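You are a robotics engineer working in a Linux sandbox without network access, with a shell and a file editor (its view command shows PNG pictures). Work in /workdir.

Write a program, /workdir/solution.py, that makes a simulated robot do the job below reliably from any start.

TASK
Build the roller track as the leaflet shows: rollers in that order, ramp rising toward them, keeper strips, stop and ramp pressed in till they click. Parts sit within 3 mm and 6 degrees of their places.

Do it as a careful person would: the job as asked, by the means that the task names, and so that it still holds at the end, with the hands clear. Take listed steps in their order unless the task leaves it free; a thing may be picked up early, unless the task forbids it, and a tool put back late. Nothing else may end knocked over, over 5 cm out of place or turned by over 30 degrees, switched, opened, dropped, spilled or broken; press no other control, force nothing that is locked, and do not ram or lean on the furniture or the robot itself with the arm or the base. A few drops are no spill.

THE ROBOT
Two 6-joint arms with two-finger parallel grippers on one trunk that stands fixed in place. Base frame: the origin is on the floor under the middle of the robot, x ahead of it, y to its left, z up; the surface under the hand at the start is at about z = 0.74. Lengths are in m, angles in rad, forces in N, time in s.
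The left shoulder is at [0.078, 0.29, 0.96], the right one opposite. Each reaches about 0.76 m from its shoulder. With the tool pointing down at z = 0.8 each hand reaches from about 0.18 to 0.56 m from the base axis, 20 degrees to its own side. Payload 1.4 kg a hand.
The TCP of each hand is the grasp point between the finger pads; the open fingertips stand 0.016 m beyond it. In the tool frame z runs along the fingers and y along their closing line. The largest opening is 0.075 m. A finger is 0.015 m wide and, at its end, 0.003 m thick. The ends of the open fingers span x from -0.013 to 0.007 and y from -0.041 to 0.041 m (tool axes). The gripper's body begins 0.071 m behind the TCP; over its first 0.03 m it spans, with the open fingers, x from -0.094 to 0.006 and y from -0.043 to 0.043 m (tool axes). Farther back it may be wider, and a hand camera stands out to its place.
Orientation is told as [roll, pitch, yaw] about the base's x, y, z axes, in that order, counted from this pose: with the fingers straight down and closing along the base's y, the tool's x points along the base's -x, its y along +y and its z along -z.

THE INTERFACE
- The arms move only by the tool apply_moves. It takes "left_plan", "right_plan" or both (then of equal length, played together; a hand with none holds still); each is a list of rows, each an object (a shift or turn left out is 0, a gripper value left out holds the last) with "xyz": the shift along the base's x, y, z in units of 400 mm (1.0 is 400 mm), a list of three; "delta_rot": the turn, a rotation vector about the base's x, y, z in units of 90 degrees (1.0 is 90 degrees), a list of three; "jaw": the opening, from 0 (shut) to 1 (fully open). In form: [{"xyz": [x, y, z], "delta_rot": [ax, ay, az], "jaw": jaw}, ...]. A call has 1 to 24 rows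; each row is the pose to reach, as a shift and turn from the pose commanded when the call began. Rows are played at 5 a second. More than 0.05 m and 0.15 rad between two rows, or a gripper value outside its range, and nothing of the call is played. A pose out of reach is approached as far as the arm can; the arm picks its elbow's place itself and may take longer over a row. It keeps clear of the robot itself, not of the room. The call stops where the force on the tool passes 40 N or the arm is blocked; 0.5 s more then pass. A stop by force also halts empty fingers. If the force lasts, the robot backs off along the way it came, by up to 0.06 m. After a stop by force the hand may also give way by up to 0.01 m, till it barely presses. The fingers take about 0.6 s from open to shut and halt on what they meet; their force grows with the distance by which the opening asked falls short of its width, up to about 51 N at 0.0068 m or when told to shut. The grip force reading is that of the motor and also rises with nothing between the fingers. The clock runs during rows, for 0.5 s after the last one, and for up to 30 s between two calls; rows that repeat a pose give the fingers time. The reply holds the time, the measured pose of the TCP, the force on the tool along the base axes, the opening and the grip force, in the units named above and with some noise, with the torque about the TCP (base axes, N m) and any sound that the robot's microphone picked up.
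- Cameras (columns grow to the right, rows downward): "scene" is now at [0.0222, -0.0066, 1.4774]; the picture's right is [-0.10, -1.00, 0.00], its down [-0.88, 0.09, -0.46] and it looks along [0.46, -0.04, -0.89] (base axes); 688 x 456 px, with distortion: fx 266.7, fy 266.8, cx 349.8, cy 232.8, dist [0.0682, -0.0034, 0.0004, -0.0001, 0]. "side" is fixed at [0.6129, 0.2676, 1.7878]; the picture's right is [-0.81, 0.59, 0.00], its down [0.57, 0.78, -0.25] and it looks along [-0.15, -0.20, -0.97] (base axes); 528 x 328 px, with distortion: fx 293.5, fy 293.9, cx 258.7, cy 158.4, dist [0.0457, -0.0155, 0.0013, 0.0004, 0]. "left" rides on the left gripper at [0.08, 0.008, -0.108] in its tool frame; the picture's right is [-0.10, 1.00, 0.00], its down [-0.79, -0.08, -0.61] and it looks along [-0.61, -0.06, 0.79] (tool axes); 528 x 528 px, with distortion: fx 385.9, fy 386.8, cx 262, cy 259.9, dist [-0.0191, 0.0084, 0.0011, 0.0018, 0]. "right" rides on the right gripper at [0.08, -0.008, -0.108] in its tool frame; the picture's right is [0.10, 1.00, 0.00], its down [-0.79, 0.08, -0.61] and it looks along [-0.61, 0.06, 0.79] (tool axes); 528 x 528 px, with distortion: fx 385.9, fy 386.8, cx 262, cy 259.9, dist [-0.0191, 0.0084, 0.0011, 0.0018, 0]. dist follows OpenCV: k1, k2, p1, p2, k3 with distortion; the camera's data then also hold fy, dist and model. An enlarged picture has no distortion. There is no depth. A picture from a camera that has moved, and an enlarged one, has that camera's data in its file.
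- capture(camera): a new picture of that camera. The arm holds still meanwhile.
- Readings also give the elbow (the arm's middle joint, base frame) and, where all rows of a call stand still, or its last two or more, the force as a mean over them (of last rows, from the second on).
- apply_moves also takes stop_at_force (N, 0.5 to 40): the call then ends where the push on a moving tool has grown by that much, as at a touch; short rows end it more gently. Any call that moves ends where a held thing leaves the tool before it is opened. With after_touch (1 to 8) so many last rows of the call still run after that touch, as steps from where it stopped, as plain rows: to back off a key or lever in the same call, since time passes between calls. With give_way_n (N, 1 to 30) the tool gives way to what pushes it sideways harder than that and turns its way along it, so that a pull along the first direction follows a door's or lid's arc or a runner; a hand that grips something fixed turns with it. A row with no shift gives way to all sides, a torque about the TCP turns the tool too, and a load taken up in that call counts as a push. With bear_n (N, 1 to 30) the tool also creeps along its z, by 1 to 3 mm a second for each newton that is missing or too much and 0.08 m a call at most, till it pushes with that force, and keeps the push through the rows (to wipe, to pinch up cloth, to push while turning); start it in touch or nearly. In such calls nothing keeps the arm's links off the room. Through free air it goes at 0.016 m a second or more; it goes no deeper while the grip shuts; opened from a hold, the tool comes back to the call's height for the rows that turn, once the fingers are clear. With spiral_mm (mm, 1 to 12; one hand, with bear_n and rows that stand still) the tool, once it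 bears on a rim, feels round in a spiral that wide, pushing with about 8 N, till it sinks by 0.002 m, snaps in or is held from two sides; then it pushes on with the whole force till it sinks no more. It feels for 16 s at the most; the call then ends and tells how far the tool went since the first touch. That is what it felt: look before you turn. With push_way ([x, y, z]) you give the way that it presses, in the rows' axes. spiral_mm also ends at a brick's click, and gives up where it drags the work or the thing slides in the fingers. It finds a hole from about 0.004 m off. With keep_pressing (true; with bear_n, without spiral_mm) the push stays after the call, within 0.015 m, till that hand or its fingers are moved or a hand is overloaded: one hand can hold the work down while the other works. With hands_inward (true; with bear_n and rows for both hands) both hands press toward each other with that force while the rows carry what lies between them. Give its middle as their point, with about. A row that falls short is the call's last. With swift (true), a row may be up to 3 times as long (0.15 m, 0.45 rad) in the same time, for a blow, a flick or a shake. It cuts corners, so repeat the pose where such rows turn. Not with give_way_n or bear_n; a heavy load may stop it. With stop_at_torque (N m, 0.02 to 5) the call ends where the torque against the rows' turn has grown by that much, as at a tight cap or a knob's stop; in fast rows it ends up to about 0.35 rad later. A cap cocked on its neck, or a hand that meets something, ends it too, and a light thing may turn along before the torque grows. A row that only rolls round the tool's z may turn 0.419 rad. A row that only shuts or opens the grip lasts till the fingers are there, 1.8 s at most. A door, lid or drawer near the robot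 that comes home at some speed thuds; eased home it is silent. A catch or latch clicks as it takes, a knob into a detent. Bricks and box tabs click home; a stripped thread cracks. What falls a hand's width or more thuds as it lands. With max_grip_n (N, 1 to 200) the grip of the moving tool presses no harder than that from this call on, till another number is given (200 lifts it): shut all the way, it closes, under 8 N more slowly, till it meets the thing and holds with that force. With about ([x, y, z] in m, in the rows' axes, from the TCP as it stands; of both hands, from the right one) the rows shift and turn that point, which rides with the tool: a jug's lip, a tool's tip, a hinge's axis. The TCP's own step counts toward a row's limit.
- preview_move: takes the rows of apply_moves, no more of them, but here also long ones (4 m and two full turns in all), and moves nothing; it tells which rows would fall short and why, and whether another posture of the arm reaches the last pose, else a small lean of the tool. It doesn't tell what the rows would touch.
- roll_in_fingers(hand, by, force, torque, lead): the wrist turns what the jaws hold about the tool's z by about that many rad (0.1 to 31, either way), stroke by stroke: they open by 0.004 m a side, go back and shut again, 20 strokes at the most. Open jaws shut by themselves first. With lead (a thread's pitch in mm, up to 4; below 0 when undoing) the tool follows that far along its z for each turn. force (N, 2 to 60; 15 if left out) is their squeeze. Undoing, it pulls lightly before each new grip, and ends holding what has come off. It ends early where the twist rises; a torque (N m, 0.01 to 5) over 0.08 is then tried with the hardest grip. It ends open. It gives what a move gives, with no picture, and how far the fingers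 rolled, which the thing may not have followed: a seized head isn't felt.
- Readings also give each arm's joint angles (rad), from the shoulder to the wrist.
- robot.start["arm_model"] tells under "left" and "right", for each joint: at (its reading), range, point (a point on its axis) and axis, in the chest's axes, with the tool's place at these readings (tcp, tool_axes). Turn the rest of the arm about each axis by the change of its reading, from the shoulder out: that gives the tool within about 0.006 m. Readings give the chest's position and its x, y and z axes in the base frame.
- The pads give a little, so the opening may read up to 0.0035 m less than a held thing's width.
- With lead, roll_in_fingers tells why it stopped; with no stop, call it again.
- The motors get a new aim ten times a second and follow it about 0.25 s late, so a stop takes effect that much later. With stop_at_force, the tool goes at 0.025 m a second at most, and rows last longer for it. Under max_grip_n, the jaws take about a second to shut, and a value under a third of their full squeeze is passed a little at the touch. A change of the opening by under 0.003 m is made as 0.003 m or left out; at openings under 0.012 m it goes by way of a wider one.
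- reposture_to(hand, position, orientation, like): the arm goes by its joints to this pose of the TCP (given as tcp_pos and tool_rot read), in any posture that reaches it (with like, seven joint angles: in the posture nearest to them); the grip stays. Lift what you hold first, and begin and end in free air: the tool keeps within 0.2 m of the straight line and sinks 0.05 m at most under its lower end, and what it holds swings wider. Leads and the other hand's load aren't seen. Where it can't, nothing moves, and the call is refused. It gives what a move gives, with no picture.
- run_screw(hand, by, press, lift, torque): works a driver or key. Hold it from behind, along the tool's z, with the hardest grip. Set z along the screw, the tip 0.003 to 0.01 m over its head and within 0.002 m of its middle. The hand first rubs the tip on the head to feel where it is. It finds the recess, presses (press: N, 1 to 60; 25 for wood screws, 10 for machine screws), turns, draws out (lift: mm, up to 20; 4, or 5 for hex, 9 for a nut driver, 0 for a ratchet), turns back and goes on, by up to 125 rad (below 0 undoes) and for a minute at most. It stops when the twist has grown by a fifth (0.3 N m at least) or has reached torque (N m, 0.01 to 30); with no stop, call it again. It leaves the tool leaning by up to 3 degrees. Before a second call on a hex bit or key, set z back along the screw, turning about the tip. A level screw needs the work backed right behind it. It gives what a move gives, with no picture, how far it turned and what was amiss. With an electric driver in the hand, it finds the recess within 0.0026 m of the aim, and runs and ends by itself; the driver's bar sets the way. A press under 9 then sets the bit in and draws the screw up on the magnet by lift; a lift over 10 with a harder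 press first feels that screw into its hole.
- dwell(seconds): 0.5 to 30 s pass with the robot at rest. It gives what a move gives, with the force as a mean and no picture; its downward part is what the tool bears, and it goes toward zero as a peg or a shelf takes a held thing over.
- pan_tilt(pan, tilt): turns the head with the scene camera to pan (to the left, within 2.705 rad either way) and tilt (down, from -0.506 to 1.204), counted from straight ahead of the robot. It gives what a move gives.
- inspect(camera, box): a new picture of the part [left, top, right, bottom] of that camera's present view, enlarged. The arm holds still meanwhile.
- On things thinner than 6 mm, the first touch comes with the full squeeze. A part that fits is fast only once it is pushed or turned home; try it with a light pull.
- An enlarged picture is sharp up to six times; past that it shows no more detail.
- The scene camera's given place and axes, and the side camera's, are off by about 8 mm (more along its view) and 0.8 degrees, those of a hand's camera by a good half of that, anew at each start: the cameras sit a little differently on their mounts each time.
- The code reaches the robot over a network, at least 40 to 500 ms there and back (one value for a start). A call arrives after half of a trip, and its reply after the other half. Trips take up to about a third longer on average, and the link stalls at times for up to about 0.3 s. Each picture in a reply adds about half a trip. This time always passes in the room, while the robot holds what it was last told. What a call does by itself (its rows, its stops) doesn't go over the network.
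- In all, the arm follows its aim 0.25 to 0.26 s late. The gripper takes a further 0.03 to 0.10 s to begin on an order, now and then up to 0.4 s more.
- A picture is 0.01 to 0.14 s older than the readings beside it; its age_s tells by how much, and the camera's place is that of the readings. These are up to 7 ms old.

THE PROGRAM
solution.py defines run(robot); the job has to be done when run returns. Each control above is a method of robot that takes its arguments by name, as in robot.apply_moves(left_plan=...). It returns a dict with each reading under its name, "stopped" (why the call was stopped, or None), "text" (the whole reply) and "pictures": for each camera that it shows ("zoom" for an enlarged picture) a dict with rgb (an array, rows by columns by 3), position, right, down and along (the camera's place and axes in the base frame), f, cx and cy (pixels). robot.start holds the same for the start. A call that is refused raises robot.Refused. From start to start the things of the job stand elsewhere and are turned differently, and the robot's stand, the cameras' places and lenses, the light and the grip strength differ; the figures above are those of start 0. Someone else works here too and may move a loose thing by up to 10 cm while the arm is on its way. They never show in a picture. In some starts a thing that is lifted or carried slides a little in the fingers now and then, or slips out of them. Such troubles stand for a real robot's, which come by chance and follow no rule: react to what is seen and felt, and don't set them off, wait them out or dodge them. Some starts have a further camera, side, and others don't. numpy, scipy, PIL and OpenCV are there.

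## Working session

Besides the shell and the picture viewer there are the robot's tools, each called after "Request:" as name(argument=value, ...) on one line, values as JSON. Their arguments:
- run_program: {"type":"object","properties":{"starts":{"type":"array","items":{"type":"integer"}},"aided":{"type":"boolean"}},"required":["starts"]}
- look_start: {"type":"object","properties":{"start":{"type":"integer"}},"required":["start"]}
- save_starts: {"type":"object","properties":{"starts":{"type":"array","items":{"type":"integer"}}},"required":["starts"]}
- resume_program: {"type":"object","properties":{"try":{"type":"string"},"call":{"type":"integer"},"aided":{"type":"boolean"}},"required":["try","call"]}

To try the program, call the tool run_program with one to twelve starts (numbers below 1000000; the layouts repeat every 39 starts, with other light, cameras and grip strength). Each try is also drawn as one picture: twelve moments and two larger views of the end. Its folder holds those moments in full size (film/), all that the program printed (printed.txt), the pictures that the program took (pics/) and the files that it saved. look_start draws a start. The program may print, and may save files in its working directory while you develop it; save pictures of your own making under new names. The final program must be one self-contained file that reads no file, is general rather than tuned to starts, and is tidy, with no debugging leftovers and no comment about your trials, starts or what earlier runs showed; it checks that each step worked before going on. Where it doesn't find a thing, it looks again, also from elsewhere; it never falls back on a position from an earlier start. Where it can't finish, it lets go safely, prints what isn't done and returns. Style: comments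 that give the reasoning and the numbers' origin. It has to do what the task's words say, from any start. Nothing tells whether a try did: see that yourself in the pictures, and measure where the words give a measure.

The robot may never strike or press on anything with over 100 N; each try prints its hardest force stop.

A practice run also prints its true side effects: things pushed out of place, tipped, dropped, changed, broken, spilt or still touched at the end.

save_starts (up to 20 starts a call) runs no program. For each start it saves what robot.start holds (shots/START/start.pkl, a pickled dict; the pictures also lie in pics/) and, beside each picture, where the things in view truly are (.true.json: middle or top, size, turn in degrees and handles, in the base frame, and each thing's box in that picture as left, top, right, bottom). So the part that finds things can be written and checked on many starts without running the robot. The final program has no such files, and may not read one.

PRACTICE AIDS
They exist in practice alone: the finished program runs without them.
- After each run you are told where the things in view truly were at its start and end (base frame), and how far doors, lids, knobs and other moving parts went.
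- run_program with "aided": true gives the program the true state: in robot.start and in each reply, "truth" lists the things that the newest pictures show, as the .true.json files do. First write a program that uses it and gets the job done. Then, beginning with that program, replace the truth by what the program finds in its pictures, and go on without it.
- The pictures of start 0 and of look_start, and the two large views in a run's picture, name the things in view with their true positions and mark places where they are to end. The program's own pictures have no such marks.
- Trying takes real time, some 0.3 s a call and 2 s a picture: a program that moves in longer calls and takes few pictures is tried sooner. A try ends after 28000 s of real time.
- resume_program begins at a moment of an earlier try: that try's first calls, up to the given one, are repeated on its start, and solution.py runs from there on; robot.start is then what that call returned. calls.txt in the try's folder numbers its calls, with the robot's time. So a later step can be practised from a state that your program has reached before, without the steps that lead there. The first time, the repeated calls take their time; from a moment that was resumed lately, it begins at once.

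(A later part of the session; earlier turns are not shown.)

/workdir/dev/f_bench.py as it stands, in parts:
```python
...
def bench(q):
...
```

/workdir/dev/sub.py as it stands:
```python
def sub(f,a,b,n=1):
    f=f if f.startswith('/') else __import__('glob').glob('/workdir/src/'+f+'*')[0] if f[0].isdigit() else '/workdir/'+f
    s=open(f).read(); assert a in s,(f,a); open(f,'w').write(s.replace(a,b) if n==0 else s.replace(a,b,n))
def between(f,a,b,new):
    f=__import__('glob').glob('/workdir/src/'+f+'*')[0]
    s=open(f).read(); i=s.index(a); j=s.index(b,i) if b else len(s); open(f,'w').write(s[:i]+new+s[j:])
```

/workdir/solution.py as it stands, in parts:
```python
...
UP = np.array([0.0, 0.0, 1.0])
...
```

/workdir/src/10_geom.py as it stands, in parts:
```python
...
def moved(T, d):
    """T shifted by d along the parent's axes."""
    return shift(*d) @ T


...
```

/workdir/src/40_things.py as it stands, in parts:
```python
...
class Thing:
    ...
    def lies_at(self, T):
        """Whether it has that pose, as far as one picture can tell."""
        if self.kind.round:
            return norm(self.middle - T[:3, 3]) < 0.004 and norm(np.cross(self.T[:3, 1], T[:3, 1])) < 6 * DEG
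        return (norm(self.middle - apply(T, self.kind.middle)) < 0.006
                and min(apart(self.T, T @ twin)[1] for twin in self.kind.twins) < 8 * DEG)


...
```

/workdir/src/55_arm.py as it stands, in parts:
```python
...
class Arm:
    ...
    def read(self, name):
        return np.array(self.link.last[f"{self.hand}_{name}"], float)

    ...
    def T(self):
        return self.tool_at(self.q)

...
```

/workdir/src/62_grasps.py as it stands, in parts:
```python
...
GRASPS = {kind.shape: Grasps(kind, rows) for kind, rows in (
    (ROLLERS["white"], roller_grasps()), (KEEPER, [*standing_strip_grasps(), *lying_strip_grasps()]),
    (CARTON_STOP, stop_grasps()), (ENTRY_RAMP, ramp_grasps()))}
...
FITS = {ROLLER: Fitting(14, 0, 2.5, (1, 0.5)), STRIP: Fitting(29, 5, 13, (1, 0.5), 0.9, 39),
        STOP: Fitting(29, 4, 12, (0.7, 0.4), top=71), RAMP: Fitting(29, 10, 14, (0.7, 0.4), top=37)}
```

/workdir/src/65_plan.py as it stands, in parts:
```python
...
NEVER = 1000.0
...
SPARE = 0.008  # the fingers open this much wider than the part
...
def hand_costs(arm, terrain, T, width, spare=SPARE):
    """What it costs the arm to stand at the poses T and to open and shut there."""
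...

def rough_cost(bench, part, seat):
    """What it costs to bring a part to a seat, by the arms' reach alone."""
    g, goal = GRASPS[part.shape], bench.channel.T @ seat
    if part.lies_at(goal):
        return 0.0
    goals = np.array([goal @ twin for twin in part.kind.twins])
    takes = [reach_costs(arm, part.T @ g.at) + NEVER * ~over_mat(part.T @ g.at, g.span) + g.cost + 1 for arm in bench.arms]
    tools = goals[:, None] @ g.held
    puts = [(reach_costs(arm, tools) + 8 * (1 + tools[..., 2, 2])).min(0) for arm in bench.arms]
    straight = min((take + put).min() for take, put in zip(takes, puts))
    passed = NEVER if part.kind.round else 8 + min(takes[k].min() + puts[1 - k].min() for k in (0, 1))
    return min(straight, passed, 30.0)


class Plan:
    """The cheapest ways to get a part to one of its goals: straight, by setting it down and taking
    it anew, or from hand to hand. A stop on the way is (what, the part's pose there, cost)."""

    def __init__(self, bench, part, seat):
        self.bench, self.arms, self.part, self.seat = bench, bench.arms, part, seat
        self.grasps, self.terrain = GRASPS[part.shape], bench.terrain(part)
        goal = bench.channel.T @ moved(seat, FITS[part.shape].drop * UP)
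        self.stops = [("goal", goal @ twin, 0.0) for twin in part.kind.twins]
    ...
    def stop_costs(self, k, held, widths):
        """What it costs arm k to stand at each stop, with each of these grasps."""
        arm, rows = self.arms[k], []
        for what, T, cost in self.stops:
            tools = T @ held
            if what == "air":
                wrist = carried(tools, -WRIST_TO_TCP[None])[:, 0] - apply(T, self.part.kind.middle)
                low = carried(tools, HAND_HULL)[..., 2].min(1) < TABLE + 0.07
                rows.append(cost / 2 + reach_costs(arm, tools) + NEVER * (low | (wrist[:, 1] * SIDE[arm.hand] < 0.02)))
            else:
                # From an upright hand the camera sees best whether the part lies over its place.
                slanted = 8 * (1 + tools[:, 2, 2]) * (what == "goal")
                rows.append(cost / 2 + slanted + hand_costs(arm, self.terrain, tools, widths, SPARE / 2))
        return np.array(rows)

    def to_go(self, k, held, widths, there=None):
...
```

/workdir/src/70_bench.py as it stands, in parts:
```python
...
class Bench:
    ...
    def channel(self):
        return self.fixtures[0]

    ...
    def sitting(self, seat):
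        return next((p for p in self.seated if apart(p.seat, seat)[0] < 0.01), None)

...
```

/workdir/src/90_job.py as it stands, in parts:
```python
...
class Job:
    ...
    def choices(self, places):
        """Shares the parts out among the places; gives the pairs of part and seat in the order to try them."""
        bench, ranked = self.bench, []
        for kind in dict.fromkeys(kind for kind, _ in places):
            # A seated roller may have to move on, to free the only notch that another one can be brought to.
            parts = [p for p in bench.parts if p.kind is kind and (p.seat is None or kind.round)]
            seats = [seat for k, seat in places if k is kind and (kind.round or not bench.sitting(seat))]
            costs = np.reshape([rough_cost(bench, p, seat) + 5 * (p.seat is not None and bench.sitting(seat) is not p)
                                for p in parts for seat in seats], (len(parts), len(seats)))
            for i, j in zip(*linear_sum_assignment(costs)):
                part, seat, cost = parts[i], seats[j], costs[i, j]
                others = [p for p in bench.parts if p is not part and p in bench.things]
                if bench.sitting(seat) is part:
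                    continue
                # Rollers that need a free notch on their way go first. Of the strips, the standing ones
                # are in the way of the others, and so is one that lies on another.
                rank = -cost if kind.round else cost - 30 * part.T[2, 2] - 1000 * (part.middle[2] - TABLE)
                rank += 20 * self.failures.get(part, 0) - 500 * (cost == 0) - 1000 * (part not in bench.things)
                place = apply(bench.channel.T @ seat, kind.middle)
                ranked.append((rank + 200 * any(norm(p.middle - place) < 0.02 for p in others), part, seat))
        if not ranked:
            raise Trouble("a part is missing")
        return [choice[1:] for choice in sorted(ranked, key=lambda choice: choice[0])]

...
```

```bash
cd /workdir; cat > /tmp/e.py <<'E'
exec(open('/workdir/dev/sub.py').read())
between('65','def rough_cost(','class Plan:','''def goal_costs(arm, terrain, T, width):
    """From an upright hand the camera sees best whether a part lies over its place."""
    return hand_costs(arm, terrain, T, width, SPARE / 2) + 8 * (1 + T[:, 2, 2])


def rough_costs(bench, kind, parts, seats):
    """What it costs to bring each of the parts to each of the seats, with no other part in the way."""
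    g, terrain = GRASPS[kind.shape], bench.terrain(*bench.parts)
    goals = [bench.channel.T @ moved(seat, FITS[kind.shape].drop * UP) for seat in seats]
    takes = np.array([[hand_costs(arm, terrain, p.T @ g.at, g.span) + g.cost + 1 for arm in bench.arms] for p in parts])
    puts = np.array([[np.min([goal_costs(arm, terrain, T @ twin @ g.held, g.width) for twin in kind.twins], axis=0)
                      for arm in bench.arms] for T in goals])
    straight = (takes[:, None] + puts).min((2, 3))
    passed = (takes.min(2)[:, None] + puts.min(2)[:, ::-1]).min(2) + (NEVER if kind.round else 8)
    there = [[p.lies_at(bench.channel.T @ seat) for seat in seats] for p in parts]
    return np.where(there, 0.0, np.minimum(np.minimum(straight, passed), 30.0))


''')
sub('65','''            else:
                # From an upright hand the camera sees best whether the part lies over its place.
                slanted = 8 * (1 + tools[:, 2, 2]) * (what == "goal")
                rows.append(cost / 2 + slanted + hand_costs(arm, self.terrain, tools, widths, SPARE / 2))
''','''            elif what == "rest":
                rows.append(cost / 2 + hand_costs(arm, self.terrain, tools, widths, SPARE / 2))
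            else:
                rows.append(goal_costs(arm, self.terrain, tools, widths))
''')
sub('90','''            costs = np.reshape([rough_cost(bench, p, seat) + 5 * (p.seat is not None and bench.sitting(seat) is not p)
                                for p in parts for seat in seats], (len(parts), len(seats)))
''','''            if not parts or not seats:
                continue
            costs = rough_costs(bench, kind, parts, seats)
            costs += 5 * (costs > 0) * np.array([[p.seat is not None] for p in parts])
''')
E
python3 /tmp/e.py; (python3 dev/t_job.py 9.9 `seq 0 19` > /tmp/j0.txt 2>&1 & python3 dev/t_job.py 9.9 `seq 20 38` > /tmp/j1.txt 2>&1; wait); cat /tmp/j0.txt /tmp/j1.txt | cut -c1-170
```

```text
== start 0
stop [ 0.25 -0.12] 11.4: l[w43 tip[ 6 0 15] dir[ 0.87 -0.  0.5 ]] > air r[w50 tip[ 5 0 45] dir[ 0.71 -0.  -0.71]] > goal slant 45
   29 s 
== start 1
keeper [0.69 0.04] 19.7: r[w8 tip[80 3 34] dir[-0.5 -0.73 -0.47]] > air l[w13 tip[-52  0 30] dir[ 0.34 -0.  -0.94]] > goal slant 20
   22 s 
== start 2
keeper [ 0.66 -0.25] 16.0: r[w38 tip[-40  5 19] dir[-0.5 -0.86 0.11] lean15] > air l[w13 tip[52 0 30] dir[ 0. 0. -1.]] > goal slant 0
   27 s 
== start 3
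keeper [ 0.66 -0.11] 12.3: r[w8 tip[ 0 0 34] dir[ 0.  -0.84 -0.54]] > goal slant 57
ramp [0.65 0.13] 15.8: l[w43 tip[-8 0 26] dir[-0.87 0.  -0.5 ]] > rest slant 30
   26 s 
== start 4
keeper [0.67 0.12] 10.7: l[w38 tip[60 2 19] dir[-0.26 -0.96 0.07]] > air r[w13 tip[-52  0 30] dir[ 0.17 -0.  -0.98]] > goal slant 10
   24 s 
== start 5
keeper [0.57 0.13] 10.4: r[w38 tip[40 1 19] dir[-0.71 -0.71 0. ]] > air l[w13 tip[ 0 0 30] dir[ 0. 0. -1.]] > goal slant 0
ramp [0.27 0.18] 14.4: l[w43 tip[-5 0 7] dir[-0.87 0.  -0.5 ]] > rest slant 30
   24 s 
== start 6
keeper [0.61 0.02] 11.5: l[w38 tip[80 -1 19] dir[-0.26 -0.97 0. ]] > air r[w13 tip[ 0 0 30] dir[ 0. 0. -1.]] > goal slant 0
keeper [ 0.63 -0.24] 16.5: r[w38 tip[-60  5 19] dir[-0.5 -0.86 0.11] lean15] > air l[w13 tip[ 0 0 30] dir[-0.17 0.  -0.98]] > goal slant 10
ramp [0.67 0.21] 14.3: l[w43 tip[-4 0 22] dir[-0.71 0.  0.71]] > rest slant 45
   26 s 
== start 7
red ro [ 0.6 -0.28] 14.9: r[w40 tip[-4 0 11] dir[ 0.34 0.  -0.94]] > rest slant 30
   DRAG keeper strip [0.71 0.08] left [0.72 0.16 0.76] [ 0.73 -0.15 -0.67] [-0.028  0.028  0.   ]
keeper [0.7 0.11] 12.0: l[w8 tip[ 0 0 34] dir[ 0.  -0.77 -0.64]] > goal slant 50
   DRAG keeper strip [ 0.7 -0.3] right [ 0.67 -0.38  0.76] [ 0.42 -0.27 -0.87] [-0.055 -0.023  0.   ]
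   31 s 
== start 8
   FAIL no hand reaches the keeper strip
stop [ 0.24 -0.07] 20.3: r[w43 tip[ 5 0 17] dir[ 0.71 -0.  0.71]] > rest slant 43
   DRAG ramp [0.23 0.18] right [0.23 0.18 0.79] [-0.03  0.34 -0.94] [ 0.028 -0.028  0.   ]
ramp [0.26 0.16] 14.4: l[w43 tip[-6 0 10] dir[-1. 0. -0.]] > air r[w29 tip[ 0 0 21] dir[ 0. 0. -1.]] > goal slant 0
   19 s 
== start 9
white [0.54 0.18] 14.7: l[w40 tip[-2 0 11] dir[ 0.17 0.  -0.98]] > rest slant 30
white [0.6 0.18] 15.0: l[w40 tip[-4 0 11] dir[ 0.34 0.  -0.94]] > rest slant 30
white [0.41 0.18] 9.9: l[w40 tip[ 0 0 12] dir[ 0. 0. -1.]] > goal slant 30
keeper [ 0.71 -0.38] 12.0: r[w8 tip[ 0 0 34] dir[ 0.  -0.77 -0.64]] > goal slant 50
stop [ 0.31 -0.47] 12.2: r[w50 tip[ 7 0 50] dir[ 1. -0. -0.]] > rest slant 2
ramp [0.44 0.28] 10.5: l[w43 tip[-6 0 20] dir[-0.97 0.  0.26]] > air r[w29 tip[ 0 -2 22] dir[ 0.  -0.5 -0.87]] > goal slant 30
   26 s 
== start 10
keeper [0.63 0.14] 13.5: l[w8 tip[ 0 1 34] dir[ 0.  -0.91 -0.42]] > air r[w13 tip[52 0 30] dir[ 0. 0. -1.]] > goal slant 0
keeper [ 0.65 -0.18] 10.3: r[w38 tip[-60  2 19] dir[ 0.  -0.99 0.13]] > air l[w13 tip[ 0 0 30] dir[ 0. 0. -1.]] > goal slant 0
   21 s 
== start 11
keeper [ 0.56 -0.36] 10.1: r[w38 tip[60 -3 19] dir[ 0. -1. 0.]] > air l[w13 tip[ 0 0 30] dir[-0.5  0.  -0.87]] > goal slant 30
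keeper [ 0.45 -0.15] 12.4: r[w38 tip[-80  3 19] dir[-0.26 -0.96 0.13]] > air l[w13 tip[ 0 0 30] dir[-0.17 0.  -0.98]] > goal slant 10
   21 s 
== start 12
   DRAG stop [ 0.7  -0.01] right [ 0.69 -0.01  0.77] [ 0.68  0.31 -0.67] [ 0.    -0.085  0.   ]
   DRAG stop [ 0.7 -0.1] right [ 0.69 -0.1   0.77] [ 0.61  0.2  -0.77] [ 0.008 -0.018  0.   ]
stop [ 0.71 -0.11] 13.3: r[w43 tip[ 5 0 17] dir[ 0.71 -0.  0.71]] > rest slant 43
   23 s 
== start 13
keeper [0.64 0.08] 13.7: l[w8 tip[-40  3 34] dir[ 0.26 -0.88 -0.41]] > air r[w13 tip[ 0 0 30] dir[ 0. 0. -1.]] > goal slant 0
ramp [0.26 0.14] 13.9: l[w43 tip[-9 0 27] dir[-0.97 0.  -0.26]] > rest slant 15
   17 s 
== start 14
keeper [0.64 0.08] 18.1: l[w38 tip[ 0 5 19] dir[-0.5 -0.86 0.11] lean15] > air r[w13 tip[-52  0 30] dir[ 0.17 -0.  -0.98]] > goal slant 10
   19 s 
== start 15
keeper [0.56 0.01] 11.5: l[w38 tip[40 -1 19] dir[-0.26 -0.96 -0.13]] > air r[w13 tip[-52  0 30] dir[ 0. 0. -1.]] > goal slant 0
   21 s 
== start 16
keeper [ 0.62 -0.3 ] 12.4: r[w8 tip[-40  2 34] dir[ 0.  -0.97 -0.26]] > air l[w13 tip[ 0 0 30] dir[ 0. 0. -1.]] > goal slant 0
keeper [ 0.62 -0.02] 14.2: r[w8 tip[ 0 0 34] dir[ 0.  -0.77 -0.64]] > goal slant 50
   FAIL no hand reaches the keeper strip
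   FAIL no hand reaches the stop
ramp [0.29 0.02] 10.2: r[w43 tip[-6 0 18] dir[-1. 0. -0.]] > air l[w29 tip[ 0 0 21] dir[ 0. 0. -1.]] > goal slant 0
   16 s 
== start 17
   DRAG stop [ 0.62 -0.16] right [ 0.62 -0.17  0.78] [ 0.33  0.08 -0.94] [-0.04 -0.    0.  ]
ramp [ 0.28 -0.19] 22.1: r[w43 tip[-6 0 16] dir[-0.97 0.  -0.26]] > rest slant 15
   19 s 
== start 18
keeper [ 0.6 -0.14] 14.0: r[w8 tip[ 0 1 34] dir[ 0.26 -0.74 -0.62]] > goal slant 52
keeper [ 0.22 -0.38] 13.9: r[w8 tip[ 0 1 34] dir[ 0.26 -0.74 -0.62]] > goal slant 52
ramp [ 0.25 -0.15] 17.4: r[w43 tip[-9 0 27] dir[-0.97 0.  -0.26]] > rest slant 15
   24 s 
== start 19
keeper [ 0.62 -0.47] 10.6: r[w38 tip[-60 -2 19] dir[ 0.26 -0.96 -0.1 ]] > air l[w13 tip[52 0 30] dir[-0.34 0.  -0.94]] > goal slant 20
keeper [0.59 0.14] 11.5: l[w38 tip[40 3 19] dir[ 0.26 -0.96 0.13]] > air r[w13 tip[ 0 0 30] dir[ 0. 0. -1.]] > goal slant 0
   FAIL no hand reaches the stop
   20 s 
== start 20
stop [ 0.28 -0.28] 9.9: r[w50 tip[ 7 0 50] dir[ 1. -0. -0.]] > rest slant 2
ramp [0.3 0.27] 17.3: l[w43 tip[-9 0 29] dir[-1. 0. -0.]] > rest slant 0
   37 s 
== start 21
keeper [ 0.22 -0.25] 18.3: l[w38 tip[-80  5 19] dir[ 0.5 -0.86 0.11] lean15] > air r[w13 tip[ 0 0 30] dir[ 0. 0. -1.]] > goal slant 0
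   DRAG ramp [0.62 0.22] left [0.61 0.22 0.79] [ 0.34 -0.05 -0.94] [-0.06 -0.    0.  ]
   25 s 
== start 22
keeper [ 0.62 -0.22] 13.3: r[w8 tip[ 0 1 34] dir[ 0.26 -0.74 -0.62]] > goal slant 52
keeper [0.62 0.08] 13.5: l[w8 tip[-40  3 34] dir[ 0.26 -0.93 -0.25]] > air r[w13 tip[ 0 0 30] dir[ 0.17 0.  -0.98]] > goal slant 10
   22 s 
== start 23
keeper [ 0.68 -0.07] 17.9: l[w8 tip[-80  3 34] dir[ 0.5 -0.66 -0.56]] > air r[w13 tip[ 0 0 30] dir[ 0. 0. -1.]] > goal slant 0
   DRAG keeper strip [0.68 0.21] left [0.66 0.14 0.76] [ 0.48 -0.14 -0.87] [-0.    0.02  0.  ]
keeper [0.69 0.23] 25.3: l[w38 tip[20 6 19] dir[ 0.71 -0.7  0.09] lean28] > air r[w13 tip[-52  0 30] dir[ 0.5 -0.  -0.87]] > goal slant 30
   26 s 
== start 24
keeper [0.64 0.26] 12.3: l[w8 tip[ 0 0 34] dir[ 0.  -0.84 -0.54]] > goal slant 57
   DRAG keeper strip [ 0.67 -0.02] left [0.65 0.06 0.76] [ 0.6  -0.23 -0.77] [-0.06 -0.    0.  ]
   DRAG keeper strip [ 0.64 -0.01] right [ 0.65 -0.1   0.76] [ 0.46  0.44 -0.77] [0.014 0.014 0.   ]
keeper [ 0.64 -0. ] 21.7: l[w8 tip[80 6 34] dir[-0.71 -0.68 -0.18]] > air r[w13 tip[-52  0 30] dir[ 0.5 -0.  -0.87]] > goal slant 30
   31 s 
== start 25
   DRAG stop [ 0.25 -0.22] left [ 0.25 -0.22  0.78] [-0.05 -0.64 -0.77] [ 0.037 -0.015  0.   ]
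stop [ 0.29 -0.24] 10.4: r[w50 tip[ 7 0 50] dir[ 1. -0. -0.]] > rest slant 2
   FAIL no hand reaches the ramp
   27 s 
== start 26
keeper [0.32 0.33] 13.6: l[w8 tip[20 2 34] dir[ 0.  -0.97 -0.26]] > air r[w13 tip[-52  0 30] dir[ 0.34 -0.  -0.94]] > goal slant 20
   26 s 
== start 27
keeper [0.57 0.11] 10.2: l[w38 tip[80 2 19] dir[ 0.  -0.99 0.13]] > air r[w13 tip[ 0 0 30] dir[ 0. 0. -1.]] > goal slant 0
   20 s 
== start 28
ramp [0.25 0.22] 14.6: l[w43 tip[-6 0 16] dir[-0.97 0.  -0.26]] > rest slant 15
   25 s 
== start 29
white [0.54 0.24] 10.0: l[w40 tip[-2 0 11] dir[ 0.17 0.  -0.98]] > goal slant 30
ramp [ 0.6 -0.1] 13.8: r[w43 tip[-5 0 21] dir[-0.87 0.  0.5 ]] > rest slant 30
   26 s 
== start 30
keeper [ 0.68 -0.05] 13.0: r[w8 tip[40 0 34] dir[ 0.  -0.77 -0.64]] > goal slant 50
   22 s 
== start 31
keeper [ 0.57 -0.34] 10.3: r[w38 tip[ 0 -1 19] dir[-0.26 -0.97 0. ]] > air l[w13 tip[52 0 30] dir[-0.5  0.  -0.87]] > goal slant 30
ramp [0.25 0.01] 17.8: r[w43 tip[-9 0 27] dir[-0.97 0.  -0.26]] > rest slant 15
   22 s 
== start 32
keeper [0.71 0.12] 18.4: l[w8 tip[ 0 0 34] dir[ 0.  -0.77 -0.64]] > goal slant 50
   DRAG keeper strip [ 0.72 -0.22] right [ 0.69 -0.3   0.76] [ 0.5  -0.01 -0.87] [-0.015  0.037  0.   ]
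   DRAG keeper strip [ 0.71 -0.19] right [ 0.67 -0.26  0.76] [ 0.5   0.02 -0.87] [-0.    0.02  0.  ]
   DRAG keeper strip [ 0.72 -0.17] right [ 0.67 -0.24  0.76] [ 0.5   0.04 -0.87] [ 0.   -0.02  0.  ]
   DRAG keeper strip [ 0.71 -0.19] right [ 0.67 -0.26  0.76] [ 0.5   0.02 -0.87] [-0.    0.02  0.  ]
   DRAG keeper strip [ 0.72 -0.17] right [ 0.67 -0.24  0.76] [ 0.5   0.04 -0.87] [ 0.   -0.02  0.  ]
   DRAG keeper strip [ 0.71 -0.19] right [ 0.67 -0.26  0.76] [ 0.5   0.02 -0.87] [-0.    0.02  0.  ]
   DRAG keeper strip [ 0.72 -0.17] right [ 0.67 -0.24  0.76] [ 0.5   0.04 -0.87] [ 0.   -0.02  0.  ]
   DRAG keeper strip [ 0.71 -0.19] right [ 0.67 -0.26  0.76] [ 0.5   0.02 -0.87] [-0.    0.02  0.  ]
   DRAG keeper strip [ 0.72 -0.17] right [ 0.67 -0.24  0.76] [ 0.5   0.04 -0.87] [ 0.   -0.02  0.  ]
   36 s UNDONE
== start 33
keeper [0.64 0.08] 13.8: l[w8 tip[-40  3 34] dir[ 0.26 -0.88 -0.41]] > air r[w13 tip[ 0 0 30] dir[ 0.17 0.  -0.98]] > goal slant 10
   FAIL no hand reaches the ramp
   21 s 
== start 34
blue r [0.47 0.28] 15.6: l[w40 tip[-2 0 11] dir[ 0.17 0.  -0.98]] > rest slant 20
red ro [ 0.6 -0.38] 16.0: r[w40 tip[-4 0 11] dir[ 0.34 0.  -0.94]] > rest slant 20
white [0.6 0.28] 10.3: l[w40 tip[-4 0 11] dir[ 0.34 0.  -0.94]] > goal slant 30
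keeper [ 0.72 -0.22] 13.5: r[w8 tip[ 0 1 34] dir[ 0.26 -0.74 -0.62]] > goal slant 52
   DRAG keeper strip [0.69 0.07] left [0.68 0.17 0.76] [ 0.73 -0.16 -0.67] [ 0.033 -0.079  0.   ]
   DRAG keeper strip [ 0.69 -0.  ] right [ 0.65 -0.08  0.76] [ 0.45  0.46 -0.77] [0.008 0.018 0.   ]
   DRAG keeper strip [0.7  0.02] right [ 0.66 -0.06  0.76] [ 0.44  0.47 -0.77] [-0.008 -0.018  0.   ]
   DRAG keeper strip [ 0.69 -0.  ] right [ 0.65 -0.08  0.76] [ 0.45  0.46 -0.77] [0.008 0.018 0.   ]
   DRAG keeper strip [0.7  0.02] right [ 0.66 -0.06  0.76] [ 0.44  0.47 -0.77] [-0.008 -0.018  0.   ]
   DRAG keeper strip [ 0.69 -0.  ] right [ 0.65 -0.08  0.76] [ 0.45  0.46 -0.77] [0.008 0.018 0.   ]
   DRAG keeper strip [0.7  0.02] right [ 0.66 -0.06  0.76] [ 0.44  0.47 -0.77] [-0.008 -0.018  0.   ]
   DRAG keeper strip [ 0.69 -0.  ] right [ 0.65 -0.08  0.76] [ 0.45  0.46 -0.77] [0.008 0.018 0.   ]
   DRAG keeper strip [0.7  0.02] right [ 0.66 -0.06  0.76] [ 0.44  0.47 -0.77] [-0.008 -0.018  0.   ]
   42 s UNDONE
== start 35
keeper [0.67 0.1 ] 13.8: l[w8 tip[ 0 1 34] dir[-0.26 -0.74 -0.62]] > goal slant 52
keeper [ 0.63 -0.33] 16.1: r[w38 tip[-60  5 19] dir[-0.5 -0.86 0.11] lean15] > air l[w13 tip[ 0 0 30] dir[-0.17 0.  -0.98]] > goal slant 10
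   22 s 
== start 36
white [0.54 0.18] 10.5: l[w40 tip[-2 0 11] dir[ 0.17 0.  -0.98]] > goal slant 30
keeper [ 0.65 -0. ] 11.1: r[w38 tip[80 1 19] dir[-0.5 -0.87 0. ]] > air l[w13 tip[ 0 0 30] dir[-0.34 0.  -0.94]] > goal slant 20
   DRAG keeper strip [ 0.74 -0.19] right [ 0.74 -0.28  0.76] [ 0.74  0.03 -0.67] [-0.055 -0.023  0.   ]
keeper [ 0.7 -0.21] 13.3: r[w8 tip[ 0 1 34] dir[-0.26 -0.74 -0.62]] > goal slant 52
   28 s 
== start 37
   DRAG ramp [0.28 0.25] left [0.28 0.24 0.79] [ 0.  0. -1.] [ 0.014 -0.014  0.   ]
ramp [0.29 0.23] 14.8: l[w43 tip[-6 0 18] dir[-1. 0. -0.]] > rest slant 0
   24 s 
== start 38
keeper [ 0.65 -0.39] 11.0: r[w38 tip[40 2 19] dir[ 0.  -0.99 0.13]] > air l[w13 tip[ 0 0 30] dir[ 0. 0. -1.]] > goal slant 0
   DRAG ramp [ 0.66 -0.01] right [ 0.65 -0.01  0.78] [ 0.58  0.28 -0.77] [-0.015  0.037  0.   ]
   DRAG ramp [0.64 0.02] left [0.64 0.03 0.78] [ 0.64 -0.   -0.77] [-0.     0.085  0.   ]
ramp [0.64 0.11] 14.5: l[w43 tip[-4 0 22] dir[-0.71 0.  0.71]] > rest slant 45
   29 s 
```

```bash
cd /workdir && wc -l src/*
```

```text
   112 src/10_geom.py
    74 src/15_arm.py
   101 src/20_shape.py
   133 src/25_parts.py
   255 src/30_vision.py
   144 src/40_things.py
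   271 src/45_survey.py
    93 src/50_terrain.py
   234 src/55_arm.py
    97 src/60_calibration.py
   106 src/62_grasps.py
   235 src/65_plan.py
   197 src/70_bench.py
   109 src/75_sight.py
   284 src/80_work.py
   142 src/90_job.py
  2587 total
```

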